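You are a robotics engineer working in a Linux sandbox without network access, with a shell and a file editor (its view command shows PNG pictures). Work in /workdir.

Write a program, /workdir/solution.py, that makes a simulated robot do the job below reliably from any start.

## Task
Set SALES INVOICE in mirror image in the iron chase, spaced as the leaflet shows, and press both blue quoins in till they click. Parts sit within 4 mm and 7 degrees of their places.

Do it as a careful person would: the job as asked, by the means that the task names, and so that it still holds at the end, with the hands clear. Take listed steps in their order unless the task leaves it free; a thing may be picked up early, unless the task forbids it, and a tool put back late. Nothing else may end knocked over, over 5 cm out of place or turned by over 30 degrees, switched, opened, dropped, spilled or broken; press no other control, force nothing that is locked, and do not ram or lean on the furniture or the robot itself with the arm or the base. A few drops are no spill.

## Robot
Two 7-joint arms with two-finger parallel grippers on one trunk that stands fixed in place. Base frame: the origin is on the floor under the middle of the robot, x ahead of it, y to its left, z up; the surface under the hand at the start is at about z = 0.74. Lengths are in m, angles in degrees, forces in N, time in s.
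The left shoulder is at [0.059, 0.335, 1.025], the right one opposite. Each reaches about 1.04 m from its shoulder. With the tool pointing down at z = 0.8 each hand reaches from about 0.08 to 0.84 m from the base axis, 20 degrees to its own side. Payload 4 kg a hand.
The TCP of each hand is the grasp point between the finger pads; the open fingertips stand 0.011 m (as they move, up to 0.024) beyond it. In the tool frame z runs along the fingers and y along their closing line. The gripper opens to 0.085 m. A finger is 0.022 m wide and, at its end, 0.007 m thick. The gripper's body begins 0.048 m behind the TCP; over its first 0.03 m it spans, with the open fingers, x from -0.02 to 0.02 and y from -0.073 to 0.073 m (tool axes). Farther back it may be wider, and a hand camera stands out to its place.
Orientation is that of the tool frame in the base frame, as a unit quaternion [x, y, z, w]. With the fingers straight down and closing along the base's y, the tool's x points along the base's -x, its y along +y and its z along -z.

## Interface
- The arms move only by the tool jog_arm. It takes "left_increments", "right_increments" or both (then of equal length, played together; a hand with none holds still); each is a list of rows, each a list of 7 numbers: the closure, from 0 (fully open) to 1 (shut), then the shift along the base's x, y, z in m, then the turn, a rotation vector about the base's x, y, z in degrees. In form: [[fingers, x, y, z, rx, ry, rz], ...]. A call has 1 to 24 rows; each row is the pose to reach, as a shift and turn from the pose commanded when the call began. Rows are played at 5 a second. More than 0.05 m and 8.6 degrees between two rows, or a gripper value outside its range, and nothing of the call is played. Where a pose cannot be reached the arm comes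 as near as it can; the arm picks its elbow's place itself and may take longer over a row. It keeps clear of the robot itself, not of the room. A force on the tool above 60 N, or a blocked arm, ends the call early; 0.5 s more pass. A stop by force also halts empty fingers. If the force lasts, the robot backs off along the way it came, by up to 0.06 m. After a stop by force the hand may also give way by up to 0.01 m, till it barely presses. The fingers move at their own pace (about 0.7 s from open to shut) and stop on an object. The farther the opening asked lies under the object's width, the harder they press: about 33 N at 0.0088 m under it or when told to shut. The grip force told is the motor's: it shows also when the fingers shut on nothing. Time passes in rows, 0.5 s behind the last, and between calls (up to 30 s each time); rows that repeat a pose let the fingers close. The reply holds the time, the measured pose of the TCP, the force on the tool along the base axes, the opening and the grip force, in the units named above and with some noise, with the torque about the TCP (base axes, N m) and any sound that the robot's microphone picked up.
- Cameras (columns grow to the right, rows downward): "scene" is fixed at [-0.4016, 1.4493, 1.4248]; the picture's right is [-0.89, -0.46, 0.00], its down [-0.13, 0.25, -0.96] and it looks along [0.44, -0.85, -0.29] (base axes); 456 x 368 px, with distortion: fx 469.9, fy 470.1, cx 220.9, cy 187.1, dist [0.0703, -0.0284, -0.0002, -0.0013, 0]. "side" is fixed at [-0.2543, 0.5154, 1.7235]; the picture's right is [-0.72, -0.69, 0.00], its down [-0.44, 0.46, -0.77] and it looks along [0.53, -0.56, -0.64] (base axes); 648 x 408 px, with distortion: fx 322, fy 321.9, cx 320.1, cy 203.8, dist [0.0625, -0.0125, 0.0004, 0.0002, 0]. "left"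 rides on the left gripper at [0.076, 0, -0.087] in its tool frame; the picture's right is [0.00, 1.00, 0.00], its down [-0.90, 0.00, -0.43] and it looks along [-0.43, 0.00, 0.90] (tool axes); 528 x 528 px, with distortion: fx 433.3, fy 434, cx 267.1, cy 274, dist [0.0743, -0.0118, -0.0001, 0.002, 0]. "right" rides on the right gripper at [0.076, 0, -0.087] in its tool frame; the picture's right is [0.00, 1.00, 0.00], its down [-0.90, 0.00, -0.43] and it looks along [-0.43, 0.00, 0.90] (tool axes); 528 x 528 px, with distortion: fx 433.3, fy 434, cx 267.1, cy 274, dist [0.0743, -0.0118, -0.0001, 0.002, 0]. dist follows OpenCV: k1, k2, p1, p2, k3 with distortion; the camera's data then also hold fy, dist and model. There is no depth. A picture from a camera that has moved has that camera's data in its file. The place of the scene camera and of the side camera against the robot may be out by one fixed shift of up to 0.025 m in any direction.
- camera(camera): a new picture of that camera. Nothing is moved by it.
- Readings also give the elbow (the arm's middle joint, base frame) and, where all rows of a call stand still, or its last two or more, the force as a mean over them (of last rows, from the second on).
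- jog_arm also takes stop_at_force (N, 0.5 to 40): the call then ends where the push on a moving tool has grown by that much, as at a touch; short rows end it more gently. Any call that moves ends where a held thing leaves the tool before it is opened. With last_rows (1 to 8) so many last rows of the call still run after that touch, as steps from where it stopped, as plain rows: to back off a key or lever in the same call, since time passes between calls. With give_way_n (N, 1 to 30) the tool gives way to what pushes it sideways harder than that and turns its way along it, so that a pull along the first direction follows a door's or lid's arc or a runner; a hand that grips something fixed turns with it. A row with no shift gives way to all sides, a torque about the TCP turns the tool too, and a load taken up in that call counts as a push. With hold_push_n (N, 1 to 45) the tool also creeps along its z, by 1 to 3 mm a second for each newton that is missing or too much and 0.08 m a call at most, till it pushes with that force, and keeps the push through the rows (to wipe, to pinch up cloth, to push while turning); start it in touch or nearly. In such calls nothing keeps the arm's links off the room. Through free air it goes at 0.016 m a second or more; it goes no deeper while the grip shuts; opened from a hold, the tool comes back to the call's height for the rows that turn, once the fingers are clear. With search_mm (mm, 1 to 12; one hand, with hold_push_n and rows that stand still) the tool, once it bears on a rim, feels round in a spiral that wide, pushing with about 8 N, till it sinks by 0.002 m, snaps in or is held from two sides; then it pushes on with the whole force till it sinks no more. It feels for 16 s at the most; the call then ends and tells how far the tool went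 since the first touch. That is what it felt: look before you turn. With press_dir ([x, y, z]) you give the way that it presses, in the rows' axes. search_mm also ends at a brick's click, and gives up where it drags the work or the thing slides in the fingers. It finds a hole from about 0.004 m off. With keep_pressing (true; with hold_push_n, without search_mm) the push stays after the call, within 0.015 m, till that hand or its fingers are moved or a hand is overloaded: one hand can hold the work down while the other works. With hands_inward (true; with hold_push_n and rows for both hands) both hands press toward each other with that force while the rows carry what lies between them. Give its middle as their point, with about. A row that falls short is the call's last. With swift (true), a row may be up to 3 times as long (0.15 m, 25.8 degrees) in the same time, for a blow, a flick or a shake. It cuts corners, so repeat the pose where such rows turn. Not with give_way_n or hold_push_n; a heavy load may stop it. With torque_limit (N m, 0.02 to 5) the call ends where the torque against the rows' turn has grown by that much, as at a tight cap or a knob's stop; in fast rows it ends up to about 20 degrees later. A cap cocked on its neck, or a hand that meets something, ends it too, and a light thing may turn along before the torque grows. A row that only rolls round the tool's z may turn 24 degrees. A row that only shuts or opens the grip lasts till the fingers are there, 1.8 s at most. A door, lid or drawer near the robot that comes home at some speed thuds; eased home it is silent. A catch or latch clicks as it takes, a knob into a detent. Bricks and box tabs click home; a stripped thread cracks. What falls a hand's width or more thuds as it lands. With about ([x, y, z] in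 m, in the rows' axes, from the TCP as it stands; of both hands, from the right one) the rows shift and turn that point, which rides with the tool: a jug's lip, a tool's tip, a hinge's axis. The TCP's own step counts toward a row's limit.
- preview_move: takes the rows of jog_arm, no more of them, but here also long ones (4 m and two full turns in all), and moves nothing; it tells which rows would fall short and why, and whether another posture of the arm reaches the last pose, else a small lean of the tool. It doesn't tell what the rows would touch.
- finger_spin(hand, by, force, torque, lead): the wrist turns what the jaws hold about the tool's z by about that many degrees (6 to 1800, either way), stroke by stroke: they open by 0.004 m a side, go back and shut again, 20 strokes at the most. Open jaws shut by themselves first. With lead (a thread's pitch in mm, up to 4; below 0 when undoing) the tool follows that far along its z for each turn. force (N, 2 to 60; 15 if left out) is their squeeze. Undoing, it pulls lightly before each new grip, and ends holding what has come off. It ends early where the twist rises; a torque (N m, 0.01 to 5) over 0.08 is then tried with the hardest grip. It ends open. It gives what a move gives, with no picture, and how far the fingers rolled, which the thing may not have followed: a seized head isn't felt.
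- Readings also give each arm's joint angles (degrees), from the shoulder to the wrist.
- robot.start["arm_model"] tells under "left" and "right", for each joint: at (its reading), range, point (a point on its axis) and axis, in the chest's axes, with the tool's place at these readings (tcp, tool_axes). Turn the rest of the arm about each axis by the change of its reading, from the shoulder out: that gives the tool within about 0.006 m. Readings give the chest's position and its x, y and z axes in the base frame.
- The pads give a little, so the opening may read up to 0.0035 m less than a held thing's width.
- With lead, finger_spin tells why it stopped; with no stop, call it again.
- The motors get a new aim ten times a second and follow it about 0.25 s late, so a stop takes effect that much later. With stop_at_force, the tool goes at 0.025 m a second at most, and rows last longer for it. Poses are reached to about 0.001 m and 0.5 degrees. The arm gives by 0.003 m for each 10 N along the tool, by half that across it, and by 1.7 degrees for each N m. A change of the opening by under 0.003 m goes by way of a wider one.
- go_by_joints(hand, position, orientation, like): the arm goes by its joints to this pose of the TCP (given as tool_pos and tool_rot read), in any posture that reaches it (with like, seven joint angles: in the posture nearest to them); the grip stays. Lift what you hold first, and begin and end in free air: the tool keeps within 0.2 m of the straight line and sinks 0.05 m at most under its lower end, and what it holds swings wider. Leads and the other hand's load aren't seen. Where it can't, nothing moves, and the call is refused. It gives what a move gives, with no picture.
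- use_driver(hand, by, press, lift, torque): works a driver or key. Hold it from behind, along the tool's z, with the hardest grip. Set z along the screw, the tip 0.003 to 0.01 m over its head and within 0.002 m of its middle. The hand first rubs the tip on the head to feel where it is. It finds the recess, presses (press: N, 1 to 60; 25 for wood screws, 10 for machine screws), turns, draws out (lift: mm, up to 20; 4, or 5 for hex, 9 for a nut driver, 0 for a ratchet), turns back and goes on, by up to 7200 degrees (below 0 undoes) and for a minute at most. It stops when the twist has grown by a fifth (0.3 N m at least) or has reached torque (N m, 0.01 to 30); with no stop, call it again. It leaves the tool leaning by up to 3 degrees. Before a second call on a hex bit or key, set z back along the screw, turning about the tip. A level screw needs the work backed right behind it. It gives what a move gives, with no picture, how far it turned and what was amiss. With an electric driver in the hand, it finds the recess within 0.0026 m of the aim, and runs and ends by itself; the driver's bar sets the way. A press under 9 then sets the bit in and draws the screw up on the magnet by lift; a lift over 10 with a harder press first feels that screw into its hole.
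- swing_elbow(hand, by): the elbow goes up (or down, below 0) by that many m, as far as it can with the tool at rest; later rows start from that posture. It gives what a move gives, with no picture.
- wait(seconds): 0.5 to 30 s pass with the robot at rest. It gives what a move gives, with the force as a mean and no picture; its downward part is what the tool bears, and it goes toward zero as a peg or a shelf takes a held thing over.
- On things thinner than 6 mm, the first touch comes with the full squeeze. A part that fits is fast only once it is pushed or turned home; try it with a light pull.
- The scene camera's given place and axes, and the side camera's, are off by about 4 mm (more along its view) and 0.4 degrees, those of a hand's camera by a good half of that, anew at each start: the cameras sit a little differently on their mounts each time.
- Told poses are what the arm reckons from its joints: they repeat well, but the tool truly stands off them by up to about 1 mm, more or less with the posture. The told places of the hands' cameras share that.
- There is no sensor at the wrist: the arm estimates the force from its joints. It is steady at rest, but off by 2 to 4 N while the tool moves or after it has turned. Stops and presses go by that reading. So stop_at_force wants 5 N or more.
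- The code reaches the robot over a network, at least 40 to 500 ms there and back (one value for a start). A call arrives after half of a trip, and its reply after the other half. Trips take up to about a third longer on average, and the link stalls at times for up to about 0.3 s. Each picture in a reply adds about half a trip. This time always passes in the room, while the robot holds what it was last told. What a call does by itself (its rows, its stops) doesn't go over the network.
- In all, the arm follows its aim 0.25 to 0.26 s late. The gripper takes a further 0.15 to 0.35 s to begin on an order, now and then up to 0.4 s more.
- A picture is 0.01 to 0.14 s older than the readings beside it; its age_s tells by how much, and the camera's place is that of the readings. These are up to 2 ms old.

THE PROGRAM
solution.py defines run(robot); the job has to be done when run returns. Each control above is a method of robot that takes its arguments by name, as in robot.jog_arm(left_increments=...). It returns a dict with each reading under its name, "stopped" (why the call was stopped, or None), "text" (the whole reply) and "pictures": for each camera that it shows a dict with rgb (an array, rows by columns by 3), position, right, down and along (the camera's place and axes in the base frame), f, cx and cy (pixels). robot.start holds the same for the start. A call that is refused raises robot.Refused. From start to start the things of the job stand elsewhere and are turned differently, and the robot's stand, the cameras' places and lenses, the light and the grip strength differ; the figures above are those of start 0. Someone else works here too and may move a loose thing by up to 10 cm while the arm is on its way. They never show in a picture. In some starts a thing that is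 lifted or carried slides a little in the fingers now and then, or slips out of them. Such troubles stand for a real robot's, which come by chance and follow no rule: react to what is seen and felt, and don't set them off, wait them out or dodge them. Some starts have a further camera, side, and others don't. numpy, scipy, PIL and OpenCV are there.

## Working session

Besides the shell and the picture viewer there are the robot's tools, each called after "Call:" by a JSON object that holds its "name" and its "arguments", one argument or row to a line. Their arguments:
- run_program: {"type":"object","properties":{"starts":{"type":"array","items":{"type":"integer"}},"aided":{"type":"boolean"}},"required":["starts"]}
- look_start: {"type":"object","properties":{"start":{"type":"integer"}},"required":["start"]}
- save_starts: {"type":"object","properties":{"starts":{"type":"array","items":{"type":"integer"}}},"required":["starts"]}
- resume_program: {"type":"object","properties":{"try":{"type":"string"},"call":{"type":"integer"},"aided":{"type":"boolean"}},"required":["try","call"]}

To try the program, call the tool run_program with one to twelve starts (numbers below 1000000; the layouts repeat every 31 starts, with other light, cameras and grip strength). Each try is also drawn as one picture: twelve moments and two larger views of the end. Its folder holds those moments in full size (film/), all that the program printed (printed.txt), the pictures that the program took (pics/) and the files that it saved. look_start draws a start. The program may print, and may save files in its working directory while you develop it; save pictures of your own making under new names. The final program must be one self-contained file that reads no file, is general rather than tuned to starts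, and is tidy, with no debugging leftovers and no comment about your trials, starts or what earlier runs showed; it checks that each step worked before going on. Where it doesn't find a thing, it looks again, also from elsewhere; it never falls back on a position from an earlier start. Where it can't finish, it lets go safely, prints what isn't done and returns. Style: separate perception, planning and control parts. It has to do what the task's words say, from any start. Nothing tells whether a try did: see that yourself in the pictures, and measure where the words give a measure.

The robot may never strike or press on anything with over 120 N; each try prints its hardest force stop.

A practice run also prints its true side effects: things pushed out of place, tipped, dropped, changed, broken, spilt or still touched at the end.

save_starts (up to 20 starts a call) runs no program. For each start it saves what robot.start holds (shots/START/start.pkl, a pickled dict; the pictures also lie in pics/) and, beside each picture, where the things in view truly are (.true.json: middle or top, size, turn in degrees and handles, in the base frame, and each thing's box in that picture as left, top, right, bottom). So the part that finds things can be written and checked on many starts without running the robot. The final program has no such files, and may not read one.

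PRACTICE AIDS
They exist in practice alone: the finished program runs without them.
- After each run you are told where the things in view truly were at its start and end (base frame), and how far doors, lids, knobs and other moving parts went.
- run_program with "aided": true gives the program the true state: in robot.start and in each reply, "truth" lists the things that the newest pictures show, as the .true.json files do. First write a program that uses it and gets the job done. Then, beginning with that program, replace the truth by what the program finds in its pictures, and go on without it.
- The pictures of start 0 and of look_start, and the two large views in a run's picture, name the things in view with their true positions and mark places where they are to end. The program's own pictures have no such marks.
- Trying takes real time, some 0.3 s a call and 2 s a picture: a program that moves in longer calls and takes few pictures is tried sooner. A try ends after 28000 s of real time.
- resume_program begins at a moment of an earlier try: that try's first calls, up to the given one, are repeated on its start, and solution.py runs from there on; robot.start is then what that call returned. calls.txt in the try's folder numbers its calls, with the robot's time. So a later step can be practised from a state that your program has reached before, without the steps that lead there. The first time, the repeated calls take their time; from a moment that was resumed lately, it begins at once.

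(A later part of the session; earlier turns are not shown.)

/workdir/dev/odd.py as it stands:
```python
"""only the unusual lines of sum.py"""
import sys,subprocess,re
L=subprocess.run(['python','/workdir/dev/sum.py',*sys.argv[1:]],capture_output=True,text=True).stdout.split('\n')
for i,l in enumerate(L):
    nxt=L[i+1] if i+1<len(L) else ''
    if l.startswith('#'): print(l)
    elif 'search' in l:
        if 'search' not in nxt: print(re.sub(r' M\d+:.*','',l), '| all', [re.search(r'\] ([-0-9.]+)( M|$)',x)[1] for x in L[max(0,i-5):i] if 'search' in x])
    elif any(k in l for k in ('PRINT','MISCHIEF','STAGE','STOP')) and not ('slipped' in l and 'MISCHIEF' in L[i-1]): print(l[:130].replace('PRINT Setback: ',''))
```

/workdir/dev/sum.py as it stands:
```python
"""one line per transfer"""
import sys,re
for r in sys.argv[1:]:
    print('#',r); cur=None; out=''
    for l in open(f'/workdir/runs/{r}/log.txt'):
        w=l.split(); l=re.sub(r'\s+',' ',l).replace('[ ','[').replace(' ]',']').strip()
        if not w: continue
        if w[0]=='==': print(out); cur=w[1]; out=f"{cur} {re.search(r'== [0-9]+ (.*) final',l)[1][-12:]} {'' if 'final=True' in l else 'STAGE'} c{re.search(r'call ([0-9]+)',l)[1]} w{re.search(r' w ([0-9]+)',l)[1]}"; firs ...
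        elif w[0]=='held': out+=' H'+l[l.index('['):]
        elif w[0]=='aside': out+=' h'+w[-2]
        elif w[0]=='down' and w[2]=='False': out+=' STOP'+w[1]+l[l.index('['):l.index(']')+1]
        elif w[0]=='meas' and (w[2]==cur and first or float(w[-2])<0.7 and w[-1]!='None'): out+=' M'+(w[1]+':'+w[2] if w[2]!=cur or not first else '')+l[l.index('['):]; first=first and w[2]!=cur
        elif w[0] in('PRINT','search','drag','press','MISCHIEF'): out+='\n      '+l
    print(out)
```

Call:
{"name": "run_program", "arguments": {
  "starts": [10,11,13,14,15,16,17,18],
  "aided": true
}}

```text
start 10: the program ran to its end; ended at 1115 s after 455 calls; force stops 0; side effects: none; picture: runs/015_start10/film.png
truly, at the start (base frame, m): letter s block middle [0.776, 0.081, 0.752], turned -3.0 degrees; letter a block middle [0.4, 0.058, 0.752], turned 170.0 degrees; letter l block middle [0.503, 0.014, 0.752], turned 158.0 degrees; letter e block middle [0.669, 0.111, 0.752], turned 29.0 degrees; letter s block middle [0.446, 0.118, 0.752], turned -157.0 degrees; letter i block middle [0.673, 0.344, 0.752], turned 158.0 degrees; letter n block middle [0.394, -0.024, 0.752], turned 71.0 degrees; letter v block middle [0.614, 0.134, 0.752], turned 124.0 degrees; letter o block middle [0.599, 0.266, 0.752], turned 22.0 degrees; letter i block middle [0.67, 0.191, 0.752], turned -120.0 degrees; letter c block middle [0.535, 0.275, 0.752], turned -148.0 degrees; letter e block middle [0.736, 0.385, 0.752], turned -146.0 degrees; lead spacer middle [0.396, -0.313, 0.749], turned 135.0 degrees; lead spacer middle [0.689, -0.267, 0.749], turned 104.0 degrees; long spacing stick middle [0.61, -0.468, 0.749], turned 172.0 degrees; long spacing stick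 middle [0.377, -0.158, 0.749], turned -81.0 degrees
truly, at the end (base frame, m): letter s block middle [0.682, -0.105, 0.764], turned -90.0 degrees; letter a block middle [0.682, -0.08, 0.764], turned -90.0 degrees; letter l block middle [0.682, -0.057, 0.764], turned -90.0 degrees; letter e block middle [0.682, -0.038, 0.764], turned -90.0 degrees; letter s block middle [0.682, -0.017, 0.764], turned -90.0 degrees; letter i block middle [0.673, 0.344, 0.752], turned 158.0 degrees; letter n block middle [0.394, -0.024, 0.752], turned 71.0 degrees; letter v block middle [0.614, 0.134, 0.752], turned 124.0 degrees; letter o block middle [0.599, 0.266, 0.752], turned 22.0 degrees; letter i block middle [0.67, 0.191, 0.752], turned -120.0 degrees; letter c block middle [0.535, 0.275, 0.752], turned -148.0 degrees; letter e block middle [0.498, -0.001, 0.752], turned -77.0 degrees; lead spacer middle [0.682, -0.125, 0.761], turned 105.0 degrees; lead spacer middle [0.682, 0.003, 0.761], turned -90.0 degrees; long spacing stick middle [0.61, -0.468, 0.749], turned 172.0 degrees; long spacing stick middle [0.707, -0.063, 0.761], turned -90.0 degrees
done: the letter E is not in its place.
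Not done: the letter C is not in its place.
Not done: the letter I is not in its place.
Not done: the letter O is not in its place.
Not done: the letter V is not in its place.
Not done: the letter N is not in its place.
Not done: the letter I is not in its place.
Not done: the long spacing stick is not in its place.
Not done: the red side stick is not in its place.
Not done: the long quoin is not in its place.
Not done: the short quoin is not in its place. 
cpu 270 set 8 locked 0

start 11: the program ran to its end; ended at 744 s after 431 calls; force stops 0; side effects: none; picture: runs/015_start11/film.png
truly, at the start (base frame, m): letter s block middle [0.556, 0.279, 0.752], turned -17.0 degrees; letter a block middle [0.428, 0.384, 0.752], turned -76.0 degrees; letter l block middle [0.509, 0.406, 0.752], turned -128.0 degrees; letter e block middle [0.798, 0.427, 0.752], turned -52.0 degrees; letter s block middle [0.655, 0.249, 0.752], turned -146.0 degrees; letter i block middle [0.544, 0.2, 0.752], turned 118.0 degrees; letter n block middle [0.48, 0.196, 0.752], turned -75.0 degrees; letter v block middle [0.622, 0.375, 0.752], turned -32.0 degrees; letter o block middle [0.886, 0.349, 0.752], turned -80.0 degrees; letter i block middle [0.67, 0.194, 0.752], turned 141.0 degrees; letter c block middle [0.734, 0.294, 0.752], turned 123.0 degrees; letter e block middle [0.57, 0.414, 0.752], turned 168.0 degrees; lead spacer middle [0.873, -0.266, 0.749], turned -160.0 degrees; lead spacer middle [0.528, -0.117, 0.749], turned -21.0 degrees; long spacing stick middle [0.396, -0.146, 0.749], turned -120.0 degrees; long spacing stick middle [0.763, -0.221, 0.749], turned 95.0 degrees
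truly, at the end (base frame, m): letter s block middle [0.682, 0.083, 0.764], turned -90.0 degrees; letter a block middle [0.682, 0.02, 0.764], turned -90.0 degrees; letter l block middle [0.682, 0.043, 0.764], turned -90.0 degrees; letter e block middle [0.635, 0.103, 0.764], turned -90.0 degrees; letter s block middle [0.682, -0.005, 0.764], turned -90.0 degrees; letter i block middle [0.635, -0.029, 0.764], turned -90.0 degrees; letter n block middle [0.635, -0.007, 0.764], turned 90.0 degrees; letter v block middle [0.635, 0.02, 0.764], turned -90.0 degrees; letter o block middle [0.635, 0.045, 0.764], turned -90.0 degrees; letter i block middle [0.635, 0.063, 0.764], turned 90.0 degrees; letter c block middle [0.635, 0.081, 0.764], turned -90.0 degrees; letter e block middle [0.682, 0.062, 0.764], turned -90.0 degrees; lead spacer middle [0.682, -0.025, 0.761], turned -90.0 degrees; lead spacer middle [0.682, 0.103, 0.761], turned 90.0 degrees; long spacing stick middle [0.707, 0.038, 0.761], turned 90.0 degrees; long spacing stick middle [0.608, 0.038, 0.761], turned 90.0 degrees
Setback: the letter S slipped out of the fingers 
cpu 51 set 20 locked 2

start 13: the program ran to its end; ended at 1458 s after 691 calls; force stops 0; side effects: none; picture: runs/015_start13/film.png
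truly, at the start (base frame, m): letter s block middle [0.532, 0.091, 0.752], turned -125.0 degrees; letter a block middle [0.565, 0.34, 0.752], turned 48.0 degrees; letter l block middle [0.72, 0.508, 0.752], turned 158.0 degrees; letter e block middle [0.655, 0.522, 0.752], turned 4.0 degrees; letter s block middle [0.788, 0.3, 0.752], turned 158.0 degrees; letter i block middle [0.664, 0.419, 0.752], turned 12.0 degrees; letter n block middle [0.599, 0.398, 0.752], turned 86.0 degrees; letter v block middle [0.829, 0.152, 0.752], turned -35.0 degrees; letter o block middle [0.669, 0.28, 0.752], turned -75.0 degrees; letter i block middle [0.726, 0.296, 0.752], turned -104.0 degrees; letter c block middle [0.762, 0.378, 0.752], turned -68.0 degrees; letter e block middle [0.555, 0.213, 0.752], turned 132.0 degrees; lead spacer middle [0.728, -0.266, 0.749], turned -57.0 degrees; lead spacer middle [0.836, -0.34, 0.749], turned -9.0 degrees; long spacing stick middle [0.613, -0.187, 0.749], turned -55.0 degrees; long spacing stick middle [0.488, 0.031, 0.749], turned 177.0 degrees
truly, at the end (base frame, m): letter s block middle [0.732, 0.083, 0.764], turned -90.0 degrees; letter a block middle [0.732, 0.02, 0.764], turned -90.0 degrees; letter l block middle [0.732, 0.043, 0.764], turned -90.0 degrees; letter e block middle [0.732, 0.062, 0.764], turned -90.0 degrees; letter s block middle [0.732, -0.005, 0.764], turned -90.0 degrees; letter i block middle [0.685, -0.028, 0.764], turned 90.0 degrees; letter n block middle [0.685, -0.007, 0.764], turned -90.0 degrees; letter v block middle [0.685, 0.02, 0.764], turned -90.0 degrees; letter o block middle [0.685, 0.045, 0.764], turned 90.0 degrees; letter i block middle [0.685, 0.063, 0.764], turned -90.0 degrees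; letter c block middle [0.685, 0.081, 0.764], turned -90.0 degrees; letter e block middle [0.685, 0.103, 0.764], turned -90.0 degrees; lead spacer middle [0.732, 0.103, 0.761], turned -90.0 degrees; lead spacer middle [0.732, -0.025, 0.761], turned 90.0 degrees; long spacing stick middle [0.757, 0.038, 0.761], turned -90.0 degrees; long spacing stick middle [0.659, 0.038, 0.761], turned 90.0 degrees
Setback: the letter L slipped out of the fingers
Setback: the letter A slipped out of the fingers
Setback: the letter A slipped out of the fingers
Setback: the brass rule slipped out of the fingers
Setback: the brass rule had to be drawn free
Setback: the brass rule was not between the fingers
Setback: the letter N slipped out of the fingers
Setback: the letter I is no longer where it was 
cpu 243 set 20 locked 2

start 14: the program ran to its end; ended at 1092 s after 509 calls; force stops 0; side effects: none; picture: runs/015_start14/film.png
truly, at the start (base frame, m): letter s block middle [0.604, 0.22, 0.752], turned 177.0 degrees; letter a block middle [0.739, 0.315, 0.752], turned 53.0 degrees; letter l block middle [0.374, 0.304, 0.752], turned -124.0 degrees; letter e block middle [0.661, 0.277, 0.752], turned -94.0 degrees; letter s block middle [0.441, 0.234, 0.752], turned -76.0 degrees; letter i block middle [0.544, 0.319, 0.752], turned 107.0 degrees; letter n block middle [0.677, 0.435, 0.752], turned -134.0 degrees; letter v block middle [0.768, 0.554, 0.752], turned -109.0 degrees; letter o block middle [0.79, 0.18, 0.752], turned -52.0 degrees; letter i block middle [0.366, 0.244, 0.752], turned 18.0 degrees; letter c block middle [0.62, 0.336, 0.752], turned -47.0 degrees; letter e block middle [0.554, 0.209, 0.752], turned -104.0 degrees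; lead spacer middle [0.538, -0.227, 0.749], turned 104.0 degrees; lead spacer middle [0.955, -0.242, 0.749], turned 122.0 degrees; long spacing stick middle [0.432, 0.109, 0.749], turned 56.0 degrees; long spacing stick middle [0.524, -0.317, 0.749], turned 161.0 degrees
truly, at the end (base frame, m): letter s block middle [0.682, -0.004, 0.764], turned -90.0 degrees; letter a block middle [0.682, 0.02, 0.764], turned -90.0 degrees; letter l block middle [0.682, 0.043, 0.764], turned -90.0 degrees; letter e block middle [0.635, 0.103, 0.764], turned -90.0 degrees; letter s block middle [0.682, 0.083, 0.764], turned -90.0 degrees; letter i block middle [0.635, 0.064, 0.764], turned -90.0 degrees; letter n block middle [0.635, -0.007, 0.764], turned 90.0 degrees; letter v block middle [0.635, 0.02, 0.764], turned -90.0 degrees; letter o block middle [0.635, 0.045, 0.764], turned 90.0 degrees; letter i block middle [0.635, -0.029, 0.764], turned 90.0 degrees; letter c block middle [0.635, 0.082, 0.764], turned -90.0 degrees; letter e block middle [0.682, 0.062, 0.764], turned -90.0 degrees; lead spacer middle [0.682, 0.104, 0.761], turned 90.0 degrees; lead spacer middle [0.682, -0.025, 0.761], turned 90.0 degrees; long spacing stick middle [0.707, 0.039, 0.761], turned -90.0 degrees; long spacing stick middle [0.609, 0.039, 0.761], turned 90.0 degrees
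Setback: the long spacing stick slipped out of the fingers
Setback: the letter L was not between the fingers
Setback: the letter N slipped out of the fingers
Setback: the letter N slipped out of the fingers
Setback: the long quoin slipped out of the fingers 
cpu 127 set 20 locked 2

start 15: the program ran to its end; ended at 586 s after 178 calls; force stops 0; side effects: none; picture: runs/015_start15/film.png
truly, at the start (base frame, m): letter s block middle [0.73, 0.305, 0.752], turned -126.0 degrees; letter a block middle [0.629, 0.49, 0.752], turned 38.0 degrees; letter l block middle [0.821, 0.253, 0.752], turned 128.0 degrees; letter e block middle [0.578, -0.099, 0.752], turned -177.0 degrees; letter s block middle [0.63, 0.182, 0.752], turned 135.0 degrees; letter i block middle [0.746, 0.165, 0.752], turned 56.0 degrees; letter n block middle [0.71, 0.227, 0.752], turned -136.0 degrees; letter v block middle [0.409, 0.056, 0.752], turned -38.0 degrees; letter o block middle [0.624, 0.341, 0.752], turned -146.0 degrees; letter i block middle [0.514, 0.363, 0.752], turned -161.0 degrees; letter c block middle [0.571, 0.15, 0.752], turned -153.0 degrees; letter e block middle [0.525, 0.042, 0.752], turned -154.0 degrees; lead spacer middle [0.633, -0.418, 0.749], turned -78.0 degrees; lead spacer middle [0.639, -0.211, 0.749], turned 9.0 degrees; long spacing stick middle [0.832, -0.174, 0.749], turned 96.0 degrees; long spacing stick middle [0.89, -0.399, 0.749], turned -179.0 degrees
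truly, at the end (base frame, m): letter s block middle [0.73, 0.305, 0.752], turned -126.0 degrees; letter a block middle [0.629, 0.49, 0.752], turned 38.0 degrees; letter l block middle [0.821, 0.253, 0.752], turned 128.0 degrees; letter e block middle [0.56, -0.102, 0.752], turned -134.0 degrees; letter s block middle [0.63, 0.182, 0.752], turned 135.0 degrees; letter i block middle [0.746, 0.165, 0.752], turned 56.0 degrees; letter n block middle [0.71, 0.227, 0.752], turned -136.0 degrees; letter v block middle [0.409, 0.056, 0.752], turned -38.0 degrees; letter o block middle [0.624, 0.341, 0.752], turned -146.0 degrees; letter i block middle [0.514, 0.363, 0.752], turned -161.0 degrees; letter c block middle [0.571, 0.15, 0.752], turned -153.0 degrees; letter e block middle [0.523, 0.043, 0.752], turned -155.0 degrees; lead spacer middle [0.633, -0.418, 0.749], turned -78.0 degrees; lead spacer middle [0.639, -0.211, 0.749], turned 9.0 degrees; long spacing stick middle [0.832, -0.174, 0.749], turned 96.0 degrees; long spacing stick middle [0.525, -0.033, 0.749], turned -114.0 degrees
done: the letter E is not in its place.
Not done: the letter C is not in its place.
Not done: the letter I is not in its place.
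Not done: the letter O is not in its place.
Not done: the letter V is not in its place.
Not done: the letter N is not in its place.
Not done: the letter I is not in its place.
Not done: the long spacing stick is not in its place.
Not done: the red side stick is not in its place.
Not done: the long quoin is not in its place.
Not done: the short quoin is not in its place. 
cpu 260 set 0 locked 0

start 16: the program ran to its end; ended at 1201 s after 543 calls; force stops 0; side effects: none; picture: runs/015_start16/film.png
truly, at the start (base frame, m): letter s block middle [0.64, 0.246, 0.752], turned 90.0 degrees; letter a block middle [0.585, 0.465, 0.752], turned 151.0 degrees; letter l block middle [0.571, 0.384, 0.752], turned -144.0 degrees; letter e block middle [0.442, 0.104, 0.752], turned 38.0 degrees; letter s block middle [0.634, 0.175, 0.752], turned -114.0 degrees; letter i block middle [0.574, 0.208, 0.752], turned -57.0 degrees; letter n block middle [0.521, 0.111, 0.752], turned -114.0 degrees; letter v block middle [0.348, 0.195, 0.752], turned 142.0 degrees; letter o block middle [0.781, 0.059, 0.752], turned -67.0 degrees; letter i block middle [0.798, 0.424, 0.752], turned -120.0 degrees; letter c block middle [0.506, 0.229, 0.752], turned -162.0 degrees; letter e block middle [0.509, -0.052, 0.752], turned -144.0 degrees; lead spacer middle [0.438, 0.04, 0.749], turned -120.0 degrees; lead spacer middle [0.788, -0.072, 0.749], turned -152.0 degrees; long spacing stick middle [0.473, -0.367, 0.749], turned 11.0 degrees; long spacing stick middle [0.587, -0.305, 0.749], turned -79.0 degrees
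truly, at the end (base frame, m): letter s block middle [0.682, -0.054, 0.764], turned -90.0 degrees; letter a block middle [0.682, -0.03, 0.764], turned -90.0 degrees; letter l block middle [0.682, -0.007, 0.764], turned -90.0 degrees; letter e block middle [0.635, 0.053, 0.764], turned -90.0 degrees; letter s block middle [0.682, 0.033, 0.764], turned -90.0 degrees; letter i block middle [0.635, 0.014, 0.764], turned -90.0 degrees; letter n block middle [0.635, -0.057, 0.764], turned 90.0 degrees; letter v block middle [0.635, -0.03, 0.764], turned -90.0 degrees; letter o block middle [0.635, -0.005, 0.764], turned -90.0 degrees; letter i block middle [0.635, -0.078, 0.764], turned -90.0 degrees; letter c block middle [0.635, 0.032, 0.764], turned -90.0 degrees; letter e block middle [0.682, 0.012, 0.764], turned -90.0 degrees; lead spacer middle [0.682, 0.054, 0.761], turned 90.0 degrees; lead spacer middle [0.682, -0.075, 0.761], turned 90.0 degrees; long spacing stick middle [0.707, -0.011, 0.761], turned -90.0 degrees; long spacing stick middle [0.609, -0.011, 0.761], turned 90.0 degrees
Setback: the lead spacer slipped out of the fingers
Setback: the letter E slipped out of the fingers
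Setback: the letter N slipped out of the fingers
Setback: the long spacing stick slipped out of the fingers
Setback: the long spacing stick slipped out of the fingers
Setback: the hand didn't get through
Setback: the red side stick was not between the fingers
Setback: the red side stick slipped out of the fingers 
cpu 179 set 20 locked 2

start 17: the program ran to its end; ended at 761 s after 414 calls; force stops 0; side effects: none; picture: runs/015_start17/film.png
truly, at the start (base frame, m): letter s block middle [0.844, 0.171, 0.752], turned 114.0 degrees; letter a block middle [0.596, 0.326, 0.752], turned -67.0 degrees; letter l block middle [0.446, 0.132, 0.752], turned 89.0 degrees; letter e block middle [0.531, 0.108, 0.752], turned 52.0 degrees; letter s block middle [0.518, 0.429, 0.752], turned 18.0 degrees; letter i block middle [0.431, -0.055, 0.752], turned -70.0 degrees; letter n block middle [0.459, 0.059, 0.752], turned 120.0 degrees; letter v block middle [0.615, 0.226, 0.752], turned -160.0 degrees; letter o block middle [0.738, 0.125, 0.752], turned -172.0 degrees; letter i block middle [0.533, 0.28, 0.752], turned 166.0 degrees; letter c block middle [0.607, 0.152, 0.752], turned 3.0 degrees; letter e block middle [0.357, 0.222, 0.752], turned 1.0 degrees; lead spacer middle [0.638, -0.522, 0.749], turned 81.0 degrees; lead spacer middle [0.467, -0.192, 0.749], turned -118.0 degrees; long spacing stick middle [0.402, -0.425, 0.749], turned 127.0 degrees; long spacing stick middle [0.579, -0.558, 0.749], turned -87.0 degrees
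truly, at the end (base frame, m): letter s block middle [0.682, -0.104, 0.764], turned -90.0 degrees; letter a block middle [0.682, -0.08, 0.764], turned -90.0 degrees; letter l block middle [0.682, -0.057, 0.764], turned -90.0 degrees; letter e block middle [0.682, -0.038, 0.764], turned -90.0 degrees; letter s block middle [0.682, -0.017, 0.764], turned -90.0 degrees; letter i block middle [0.635, -0.128, 0.764], turned -90.0 degrees; letter n block middle [0.635, -0.107, 0.764], turned -90.0 degrees; letter v block middle [0.635, -0.08, 0.764], turned -90.0 degrees; letter o block middle [0.633, -0.055, 0.764], turned 90.0 degrees; letter i block middle [0.635, -0.036, 0.764], turned 90.0 degrees; letter c block middle [0.635, -0.018, 0.764], turned -90.0 degrees; letter e block middle [0.635, 0.003, 0.764], turned -90.0 degrees; lead spacer middle [0.682, -0.125, 0.761], turned -90.0 degrees; lead spacer middle [0.682, 0.004, 0.761], turned 90.0 degrees; long spacing stick middle [0.608, -0.061, 0.761], turned 90.0 degrees; long spacing stick middle [0.707, -0.061, 0.761], turned -90.0 degrees
 
cpu 29 set 20 locked 2

start 18: the program ran to its end; ended at 1262 s after 621 calls; force stops 0; side effects: none; picture: runs/015_start18/film.png
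truly, at the start (base frame, m): letter s block middle [0.61, 0.491, 0.752], turned 121.0 degrees; letter a block middle [0.637, 0.25, 0.752], turned 177.0 degrees; letter l block middle [0.589, 0.248, 0.752], turned 20.0 degrees; letter e block middle [0.707, 0.214, 0.752], turned 61.0 degrees; letter s block middle [0.515, 0.319, 0.752], turned -63.0 degrees; letter i block middle [0.537, 0.209, 0.752], turned 127.0 degrees; letter n block middle [0.805, 0.382, 0.752], turned 85.0 degrees; letter v block middle [0.364, 0.084, 0.752], turned 70.0 degrees; letter o block middle [0.469, 0.141, 0.752], turned 42.0 degrees; letter i block middle [0.533, 0.381, 0.752], turned -93.0 degrees; letter c block middle [0.672, 0.304, 0.752], turned -166.0 degrees; letter e block middle [0.313, 0.179, 0.752], turned 48.0 degrees; lead spacer middle [0.465, -0.098, 0.749], turned -71.0 degrees; lead spacer middle [0.609, -0.311, 0.749], turned -67.0 degrees; long spacing stick middle [0.465, -0.196, 0.749], turned 25.0 degrees; long spacing stick middle [0.443, 0.031, 0.749], turned -70.0 degrees
truly, at the end (base frame, m): letter s block middle [0.682, 0.083, 0.764], turned -90.0 degrees; letter a block middle [0.682, 0.02, 0.764], turned -90.0 degrees; letter l block middle [0.682, 0.043, 0.764], turned -90.0 degrees; letter e block middle [0.682, 0.062, 0.764], turned -90.0 degrees; letter s block middle [0.682, -0.005, 0.764], turned -90.0 degrees; letter i block middle [0.635, -0.028, 0.764], turned 90.0 degrees; letter n block middle [0.635, -0.007, 0.764], turned 90.0 degrees; letter v block middle [0.635, 0.02, 0.764], turned -90.0 degrees; letter o block middle [0.635, 0.045, 0.764], turned 90.0 degrees; letter i block middle [0.635, 0.063, 0.764], turned -90.0 degrees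; letter c block middle [0.635, 0.081, 0.764], turned -90.0 degrees; letter e block middle [0.635, 0.103, 0.764], turned -90.0 degrees; lead spacer middle [0.682, 0.103, 0.761], turned 90.0 degrees; lead spacer middle [0.682, -0.025, 0.761], turned 90.0 degrees; long spacing stick middle [0.608, 0.038, 0.761], turned -90.0 degrees; long spacing stick middle [0.707, 0.038, 0.761], turned -90.0 degrees
; nothing moved
Setback: the hand didn't get through
The arm keeps its posture: it found no way there; nothing moved
Setback: the hand didn't get through
The arm keeps its posture: it found no way there; nothing moved
Setback: the hand didn't get through
Setback: the letter N slipped out of the fingers
Setback: the hand didn't get through
Setback: the letter N slipped out of the fingers
Setback: the long spacing stick slipped out of the fingers
Setback: the short quoin slipped out of the fingers 
cpu 194 set 20 locked 2
```

```bash
cd /workdir && ls runs | tail -20 && python dev/odd.py 015_start10 015_start15
```

```text
011_start4
011_start5
011_start9
012_start3
012_start6
012_start7
012_start8
013_start3
013_start6
013_start7
013_start8
014_start8
015_start10
015_start11
015_start13
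015_start14
015_start15
015_start16
015_start17
015_start18
# 015_start10
      MISCHIEF 46 lead spacer 0 [443. -258. 826.]
      search 57 lead spacer 4 [441.2 -259. 749.3] [1.0, 0.0, 0.0] 1.0 | all ['1.39', '1.25', '1.06']
1  spacer left STAGE c59 w34
      MISCHIEF 65 lead spacer 50 [448. -134. 818.]
      search 71 lead spacer 2 [413. -158.4 749.3] [0.0, 0.0, 1.0] 0.98 | all ['1.0', '1.15']
      the hand didn't get through
      MISCHIEF 181 lead spacer 50 [520. -145. 825.]
      search 192 lead spacer 4 [444.2 -129.4 749.3] [0.0, -0.0, 1.0] 0.82 | all ['1.3', '1.05', '0.78']
      search 254 brass rule 3 [651.7 -58.2 770.5] [-0.86, 0.09, 0.5] 1.82 | all ['0.82']
      the brass rule doesn't stand in its place
      search 264 brass rule 4 [652.4 -58.6 771.6] [0.8, -0.1, 0.59] 1.75 | all ['1.82', '1.89', '1.83', '1.84']
8 ss rule left STAGE c265 w23
      the brass rule slipped out of the fingers
      search 279 brass rule 4 [651.4 -56.8 769.8] [0.93, -0.14, -0.33] 1.45 | all ['1.94', '1.7', '1.46']
      the brass rule had to be drawn free
      search 296 brass rule 4 [647.4 -79.7 758.3] [1.0, 0.0, 0.0] 1.4 | all ['1.7', '1.6', '1.45']
      the brass rule had to be drawn free
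      search 312 brass rule 4 [628.6 -79.8 758.3] [-1.0, 0.0, 0.0] 1.64 | all ['1.77', '1.68', '1.73']
8 s rule right STAGE c313 w23
      MISCHIEF 318 brass rule 0 [509. -49. 879.]
      search 336 letter E 3 [611.2 0.3 763.8] [-0.0, 0.01, 1.0] 1.38 | all ['2.05', '2.03', '1.84', '1.84']
      the letter E doesn't stand in its place
      search 346 letter E 4 [611.1 0.2 763.8] [0.0, -0.01, 1.0] 1.28 | all ['1.38', '0.81', '1.35', '1.35']
9 etter E left STAGE c347 w34 H[-1.1 -0.1 1.6 0.9] 0.83
8 s rule right STAGE c363 w23 H[-0.4 1.5 2.6 -7.9] 0.62
8 s rule right STAGE c373 w23 H[1.5 -1.5 -1.8 -0.6] 0.45
8 ss rule left STAGE c384 w12 H[3.6 0.4 2.4 -0.2] 0.71
      MISCHIEF 401 brass rule 50 [603. -13. 825.]
      search 413 brass rule 4 [604.5 -104. 766.3] [-0.99, -0.11, 0.0] 1.88 | all ['1.75', '1.78', '1.81']
8 s rule right STAGE c414 w23 H[-8.5 1.2 3.4 -14.5] 0.49 STOP420[-0.2 0.1 22.7]
      the brass rule touched down early
      search 432 brass rule 4 [440. -1.2 746.4] [1.0, 0.0, -0.01] 1.98 | all ['2.19', '2.11', '1.95']
8 s rule right STAGE c441 w23 H[-1.5 -0.2 1. 0.1] 0.48
      there is no clear way
      PRINT Giving up: one step has failed too often
      PRINT Not done: the brass rule is not in its place.
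      PRINT Not done: the letter E is not in its place.
      PRINT Not done: the letter C is not in its place.
      PRINT Not done: the letter I is not in its place.
      PRINT Not done: the letter O is not in its place.
      PRINT Not done: the letter V is not in its place.
      PRINT Not done: the letter N is not in its place.
      PRINT Not done: the letter I is not in its place.
      PRINT Not done: the long spacing stick is not in its place.
      PRINT Not done: the red side stick is not in its place.
      PRINT Not done: the long quoin is not in its place.
      PRINT Not done: the short quoin is not in its place.
# 015_start15
      MISCHIEF 31 long spacing stick 0 [764. -280. 840.]
      search 42 long spacing stick 4 [817.7 -285.1 748.3] [1.0, 0.0, 0.0] 1.67 | all ['1.79', '1.75', '1.71']
0  stick right STAGE c43 w18 H[0.3 -0.1 -1.4 -0.] 0.98
0  stick right STAGE c54 w18 H[0.5 0.1 -1.6 0.4] 0.93
0 g stick left STAGE c65 w16 H[0. -0.1 -1.7 -0.1] 0.99
      the long spacing stick is no longer where it was
      search 86 long spacing stick 4 [460.8 -31.3 749.6] [0.03, 0.0, 1.0] 1.7 | all ['1.75', '1.62', '1.66']
      MISCHIEF 93 long spacing stick 0 [609. -83. 825.]
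      search 104 long spacing stick 4 [587.7 -21.5 748.3] [-1.0, 0.0, 0.0] 1.15 | all ['1.57', '1.45', '1.11']
0  stick right STAGE c105 w18
      MISCHIEF 110 long spacing stick 0 [561. 11. 825.]
      search 121 long spacing stick 4 [524. -33.8 749.4] [0.0, 0.0, 1.0] 1.79 | all ['1.75', '1.71', '1.71']
      the long spacing stick is no longer where it was
      search 132 long spacing stick 4 [524.2 -33.7 749.9] [0.0, -0.01, 1.0] 1.77 | all ['1.79', '1.8', '1.74', '1.69']
      the long spacing stick is no longer where it was
      search 143 long spacing stick 4 [524.4 -33.7 749.8] [0.0, -0.01, 1.0] 1.79 | all ['1.77', '1.78', '1.75', '1.68']
      the long spacing stick is no longer where it was
      search 154 long spacing stick 4 [524.2 -33.9 749.8] [0.0, 0.01, 1.0] 1.79 | all ['1.79', '1.78', '1.74', '1.73']
      the long spacing stick is no longer where it was
      search 165 long spacing stick 4 [524. -33.7 749.6] [0.0, 0.0, 1.0] 1.79 | all ['1.79', '1.79', '1.77', '1.69']
      the long spacing stick is no longer where it was
      search 176 long spacing stick 4 [524.2 -33.7 749.4] [0.0, -0.0, 1.0] 1.82 | all ['1.79', '1.77', '1.71', '1.74']
      PRINT Giving up: one step has failed too often
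      PRINT Not done: the long spacing stick is not in its place.
      PRINT Not done: the lead spacer is not in its place.
      PRINT Not done: the letter S is not in its place.
      PRINT Not done: the letter E is not in its place.
      PRINT Not done: the letter L is not in its place.
      PRINT Not done: the letter A is not in its place.
      PRINT Not done: the letter S is not in its place.
      PRINT Not done: the lead spacer is not in its place.
      PRINT Not done: the brass rule is not in its place.
      PRINT Not done: the letter E is not in its place.
      PRINT Not done: the letter C is not in its place.
      PRINT Not done: the letter I is not in its place.
      PRINT Not done: the letter O is not in its place.
      PRINT Not done: the letter V is not in its place.
      PRINT Not done: the letter N is not in its place.
      PRINT Not done: the letter I is not in its place.
      PRINT Not done: the long spacing stick is not in its place.
      PRINT Not done: the red side stick is not in its place.
      PRINT Not done: the long quoin is not in its place.
      PRINT Not done: the short quoin is not in its place.
```

```bash
cd /workdir && wc -l src/*.py && cat src/g_job.py
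```

```text
  160 src/a_geometry.py
  183 src/b_catalogue.py
  423 src/c_perception.py
  148 src/d_scene.py
  329 src/e_planning.py
  165 src/f_control.py
  322 src/g_job.py
 1730 total
# ======================================================================================================
# The job
# ======================================================================================================

class Job:
    MOST_TRIES = 12
    FOUND = 0.7              # score from which a search has found its part

    def __init__(self, robot):
        self.hands = [Hand(robot, name) for name in ("left", "right")]
        self.scene, self.slots = Scene(), leaflet_layout()
        self.unchecked, self.locked = set(), set()           # slots
        self.tries = Counter()

    def do(self):
        for hand in self.hands:
            if hand.twisted:
                hand.untwist()
        while self.scene.chase is None:
            self.survey()
        for hand in self.hands:
            self.travel(*plan_view([hand], self.scene, transform(self.scene.chase, CHASE_MIDDLE)))
            self.scene.register(hand.look(), trust=1)
        while step := self.next_step():
            self.tries[step] += 1
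            if self.tries[step] > self.MOST_TRIES:
                raise Setback("one step has failed too often")
            self.attempt(*step)

    def empty_slots(self):
        return [slot for slot in self.slots if slot not in self.scene.forme]

    def next_step(self):
        """What to do next, and for which slot or hand; None when all is done."""
        scene, empty = self.scene, self.empty_slots()
        in_the_way = [part.kind for part in scene.loose if scene.near_chase(part.pose[:3, 3], 0.03)]
        askew = [slot for slot in self.slots if slot in scene.forme and self.tries[self.nudge, slot] < 3
                 and not self.locked and not slot.holds(scene.forme[slot].pose, 3.2 * MM, 5)]
        steps = ([(self.put_down, hand) for hand in self.hands if hand.load]
                 + [(self.set, slot) for slot in empty if slot.kind in in_the_way]
                 + [(self.check, slot) for slot in self.slots[::-1] if slot in self.unchecked]
                 + [(self.nudge, slot) for slot in askew]
                 + [(self.set, slot) for slot in empty]
                 + [(self.lock, slot) for slot in self.slots if slot.kind in QUOINS and slot not in self.locked])
        return steps[0] if steps else None

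    def attempt(self, action, *arguments):
        try:
            action(*arguments)
        except Setback as setback:
            print("Setback:", setback)
            if isinstance(setback, Lost):
                self.attempt(self.recover, setback.kind, setback.point)

    def finish(self):
        """Set down whatever is still held, take the hands away, and tell what isn't done."""
        for hand in self.hands:
            if hand.load:
                hand.load = None
                hand.shift(-0.2 * Z, 0.005, stop_at_force=6)
                hand.let_go(0.006)
            if self.scene.chase is not None:
                self.attempt(self.move, hand, rest_pose(hand.reach))
        for slot in self.slots:
            part = self.scene.forme.get(slot)
            if part is None or slot in self.unchecked or not slot.holds(part.pose, 4 * MM, 7):
                print(f"Not done: the {slot.kind.name} is not in its place.")
            elif slot.kind in QUOINS and slot not in self.locked:
                print(f"Not done: the {slot.kind.name} has not clicked.")

    # ---- moving about

    def travel(self, hand, pose):
        for other in self.hands:
            if other is not hand and distance(other.pose, rest_pose(other.reach)) > 0.05:
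                self.move(other, rest_pose(other.reach))
        self.move(hand, pose)

    def move(self, hand, pose):
        moving = hand_boxes(hand.opening) + hand.load.shape if hand.load else hand_boxes(TRAVEL_OPENING)
        path = route(hand.reach, hand.pose, pose, moving, self.scene.obstacles())
        if path is None or not hand.follow(path + [pose], None if hand.load else TRAVEL_OPENING):
            hand.reach.failures.append(pose)
            back = 0.05 * unit((hand.reach.shoulder - hand.pose[:3, 3]) * (1, 1, 0))
            hand.shift(back + (TABLE_Z + 0.24 - hand.pose[2, 3]) * Z)
            if hand.pose[2, 3] > TABLE_Z + 0.17:
                hand.untwist()
            raise Setback("the hand didn't get through" if path else "there is no clear way")

    def reach_for(self, part, around):
        """Bring a hand over a part that its fingertips are to touch. Returns the hand and the tool's pose for that."""
        plan = plan_touch(self.hands, part, around)
        if plan is None:
            raise Setback(f"there is no way to touch the {part.kind.name}")
        hand, tool = plan
        self.travel(hand, hover_over(tool))
        self.scene.register(hand.look())
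        return plan

    # ---- looking

    def survey(self):
        """Look over the whole table, each time from other places."""
        number = self.tries[self.survey] = self.tries[self.survey] + 1
        if number > 6:
            raise Setback("looking over the table again doesn't help")
        if self.scene.chase is not None:
            for hand in self.hands:
                self.move(hand, rest_pose(hand.reach))
        shift = np.array([(0, 0, 0), (-0.02, 0.05, -0.02), (-0.04, -0.05, 0)][(number - 1) % 3])
        pictures = {hand: [] for hand in self.hands}
        for poses in zip(*(survey_stations(hand.reach, shift) for hand in self.hands)):
            move_together(self.hands, poses)
            for hand in self.hands:
                pictures[hand].append(hand.picture())
        for hand in self.hands:
            hand.camera = hand.camera or Camera(pictures[hand])
        self.scene.survey([View(shot, hand.camera, FULL_OPENING) for hand in self.hands for shot in pictures[hand]])

    def look_at(self, point, earlier=(), **how):
        plan = plan_view(self.hands, self.scene, point, earlier, **how)
        if plan is None:
            raise Setback("a place can't be looked at")
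        self.travel(*plan)
        view = plan[0].look()
        if self.scene.near_chase(point, 0.05):
            self.scene.register(view)
        return view

    def find(self, kind):
        """The loose parts of this kind. If none is known, look at doubtful things, then over the whole table."""
        scene = self.scene

        def found():
            return [part for part in scene.loose if part.kind is kind]

        for again in (False, True):
            if again and not found():
                self.survey()
            surplus = (Counter(part.kind for part in scene.loose)
                       - Counter(slot.kind for slot in self.empty_slots()))
            for pose in [part.pose for part in scene.loose if surplus[part.kind]] + list(scene.unknown.poses):
                if not found() and plan_view(self.hands, scene, pose[:3, 3]):
                    view = self.look_at(pose[:3, 3])
                    scene.update(view, afresh_at=pose[:3, 3])
                    if again and not found() and scene.search([view], kind, pose[:3, 3], 0.03).certainty > self.FOUND:
                        self.recover(kind, pose[:3, 3])
        if not found():
            raise Lost("was not found on the table", kind, transform(scene.chase, CHASE_MIDDLE))
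        return found()

    def recover(self, kind, point):
        """Look from several sides for a part that has gone astray near the point, and note how it lies."""
        scene, point = self.scene, np.array([*point[:2], TABLE_Z + 0.02])
        if scene.near_chase(point, 0.05):
            self.unchecked |= set(scene.forme)
        views = []
        for _ in range(3):
            views.append(self.look_at(point, views, backs=(0.2, 0.15, 0.1)))
            part = scene.search(views[-1:], kind, point, 0.13)
            if part.certainty > self.FOUND:
                break
        views = views[-1:]
        for radius in (0.08, 0.05, 0.03):
            views.append(self.look_at(part.pose[:3, 3], views[1:], slants=(35, 45)))
            part = scene.search(views, kind, part.pose[:3, 3], radius)
        if part.certainty < self.FOUND:
            raise Setback(f"the {kind.name} is not to be seen there")
        if not any(self.adopt(part, slot) for slot in self.empty_slots()[:1]):
            scene.add(part)

    def adopt(self, part, slot):
        """Count a part as set if it stands near enough to the slot to be nudged home."""
        pose = inv(self.scene.chase) @ part.pose
        if part.kind is slot.kind and part.stands_on(CHASE_FLOOR_Z) and slot.holds(pose, 0.014, 30):
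            self.scene.forme[slot] = Part(part.kind, pose)
        return slot in self.scene.forme

    def check(self, slot):
        """Look whether a set part stands in the chase, and at the same time as many others as are in sight."""
        scene, views = self.scene, []
        point = (scene.chase @ slot.pose)[:3, 3]
        while slot in self.unchecked and len(views) < 3:
            views.append(self.look_at((point + transform(scene.chase, CHASE_MIDDLE)) / 2, views))
            self.unchecked -= scene.remeasure(views[-1], [other for other in self.slots if other in self.unchecked])
        if slot in self.unchecked:
            self.unchecked.remove(slot)
            del scene.forme[slot]
            part = scene.search(views, slot.kind, point, 0.02)
            if part.certainty < self.FOUND or not self.adopt(part, slot):
                raise Lost("doesn't stand in its place", slot.kind, point)

    # ---- setting

    def approach(self, slot):
        """Bring a hand over a part for this slot and have a close look at it. Returns the planned transfer."""
        scene, part = self.scene, None
        for _ in range(5):
            parts = [part] if part else self.find(slot.kind)
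            plans = [plan_setting(self.hands, scene, one, slot) for one in parts]
            if not any(plans):
                self.free(parts[0])
            plan = min(filter(None, plans), key=lambda plan: (plan.part.stands_on(TABLE_Z), not plan.final,
                                                              plan.grasp.cost - 5 * plan.part.certainty))
            above = hover_over(plan.grasp.tool)
            if part and distance(plan.hand.pose, above) < 0.012 and norm(rotation_between(plan.hand.pose, above)) < 10:
                return plan
            self.travel(plan.hand, above)
            if not scene.is_charted(plan.part):
                return plan
            known = list(scene.loose)
            scene.update(plan.hand.look(), afresh_at=plan.part.pose[:3, 3])
            fresh = [one for one in scene.loose
                     if one not in known and (one.kind is slot.kind or distance(one.pose, plan.part.pose) < 0.02)]
            if not fresh:
                raise Lost("is no longer where it was", slot.kind, plan.part.pose[:3, 3])
            part = next((one for one in fresh
                         if one.kind is slot.kind and distance(one.pose, plan.part.pose) < 0.02), None)
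        raise Setback(f"the {slot.kind.name} doesn't stay in sight")

    def free(self, part):
        """Draw a part that can't be gripped away from what hems it in; it then has to be looked for again."""
        by = plan_freeing(self.scene, part)
        hand, tool = self.reach_for(part, self.scene.obstacles(but=part))
        self.scene.remove(part)
        hand.drag(tool, by)
        raise Lost("had to be drawn free", part.kind, part.pose[:3, 3] + by)

    def set(self, slot):
        """Bring a part into the slot, or a step nearer to that."""
        plan = self.approach(slot)
        dev("plan", slot, plan)  # DEV
        hand, grasp = plan.hand, plan.grasp
        self.scene.remove(plan.part)
        hand.take(plan.part, grasp)
        if slot.kind.plain and not grasp.askew and abs(hand.opening - grasp.width) > 1.3 * MM:
            hand.load.pose = hand.load.pose @ turn(Y, 90)
            raise Setback(f"the {slot.kind.name} lay on another side than it seemed")
        if plan.final:
            self.insert(hand, slot, plan.goal)
        else:
            self.put_down(hand, plan.goal)

    def put_down(self, hand, goal=None):
        goal = plan_putting_down(hand, self.scene) if goal is None else goal
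        if goal is None:
            raise Setback("there is no free spot on the table")
        self.move(hand, hover_over(goal @ inv(hand.load.pose)))
        load = measured_in_hand(hand.look(), hand.load)
        dev("held", hand, load)  # DEV
        if load.certainty > Scene.SURE:
            hand.load = load
        tool = shifted(goal @ inv(hand.load.pose), 0.5 * MM * Z)
        arrived = hand.descend(tool, 0.03, 6) < 6 * MM
        if not arrived and "force" not in str(hand.reply["stopped"]):
            hand.reach.failures.append(tool)
            hand.shift(0.02 * Z)
            raise Setback(f"the {load.kind.name} didn't get down to the table")
        hand.let_go(0.012)
        if not arrived:
            raise Lost("touched down early", load.kind, goal[:3, 3])
        self.scene.add(Part(load.kind, goal))

    def insert(self, hand, slot, goal):
        scene, quoin = self.scene, slot.kind in QUOINS
        for _ in range(2):
            self.move(hand, hover_over(goal @ inv(hand.load.pose), CHASE_FLOOR_Z))
            view = hand.look()
            load = measured_in_hand(view, hand.load)
            dev("held", hand, load)  # DEV
            if load.certainty < Scene.SURE:
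                continue
            hand.load = load
            scene.register(view, load.shape.at(view.tool).grown(MM))
            insertion = plan_insertion(scene, slot, goal, load.pose, hand.held_width)
            short = hand.descend(insertion.lowered, (hand.pose - insertion.lowered)[2, 3] - 0.008, 12 if quoin else 7)
            if short < 3 * MM:
                break
            hand.shift(0.02 * Z)
        else:
            self.unchecked |= set(scene.forme)
            raise Setback(f"the {slot.kind.name} didn't go down into the chase")
        if not quoin:
            if short:
                hand.shift(1.5 * MM * Z)
            hand.go(shifted(insertion.near, bool(short) * (hand.pose - insertion.near)[2, 3] * Z), 0.002, stop_at_force=15)
            hand.press_against(insertion.presses)
        hand.let_go(0.0032)
        scene.forme[slot] = Part(slot.kind, inv(scene.chase) @ goal)
        scene.register(hand.look())
        self.unchecked |= {slot}
        self.unchecked -= scene.remeasure(hand.view, [other for other in scene.forme if other is slot
                                                      or not other.holds(scene.forme[other].pose, MM, 3)])
        dev("set", hand.view, scene, slot)  # DEV

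    def nudge(self, slot):
        """Draw a part that stands a little off its place up to its neighbours."""
        scene, part = self.scene, self.scene.forme[slot]
        hand, tool = self.reach_for(Part(part.kind, scene.chase @ part.pose), scene.obstacles(but=part))
        hand.drag(tool, scene.chase[:3, :3] @ ((slot.pose - part.pose)[:3, 3] + 2 * MM * slot.inward))
        part.pose = min((slot.pose @ symmetry for symmetry in slot.kind.symmetries), key=lambda pose: norm(pose - part.pose))
        self.unchecked.add(slot)

    def lock(self, slot):
        """Press the quoin's knob till it clicks."""
        scene, part = self.scene, self.scene.forme[slot]
        hand, tool = self.reach_for(Part(part.kind, scene.chase @ part.pose), scene.obstacles(but=part))
        clicked = hand.push_knob(tool, min(10 + 5 * self.tries[self.lock, slot], 30))
        self.unchecked |= set(scene.forme)
        if not clicked:
            raise Setback(f"the {slot.kind.name} didn't click")
        self.locked.add(slot)


def run(robot):
    job = Job(robot)
    dev("job", job)  # DEV
    try:
        job.do()
    except (Setback, robot.Refused) as trouble:
        print("Giving up:", trouble)
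    job.finish()
```

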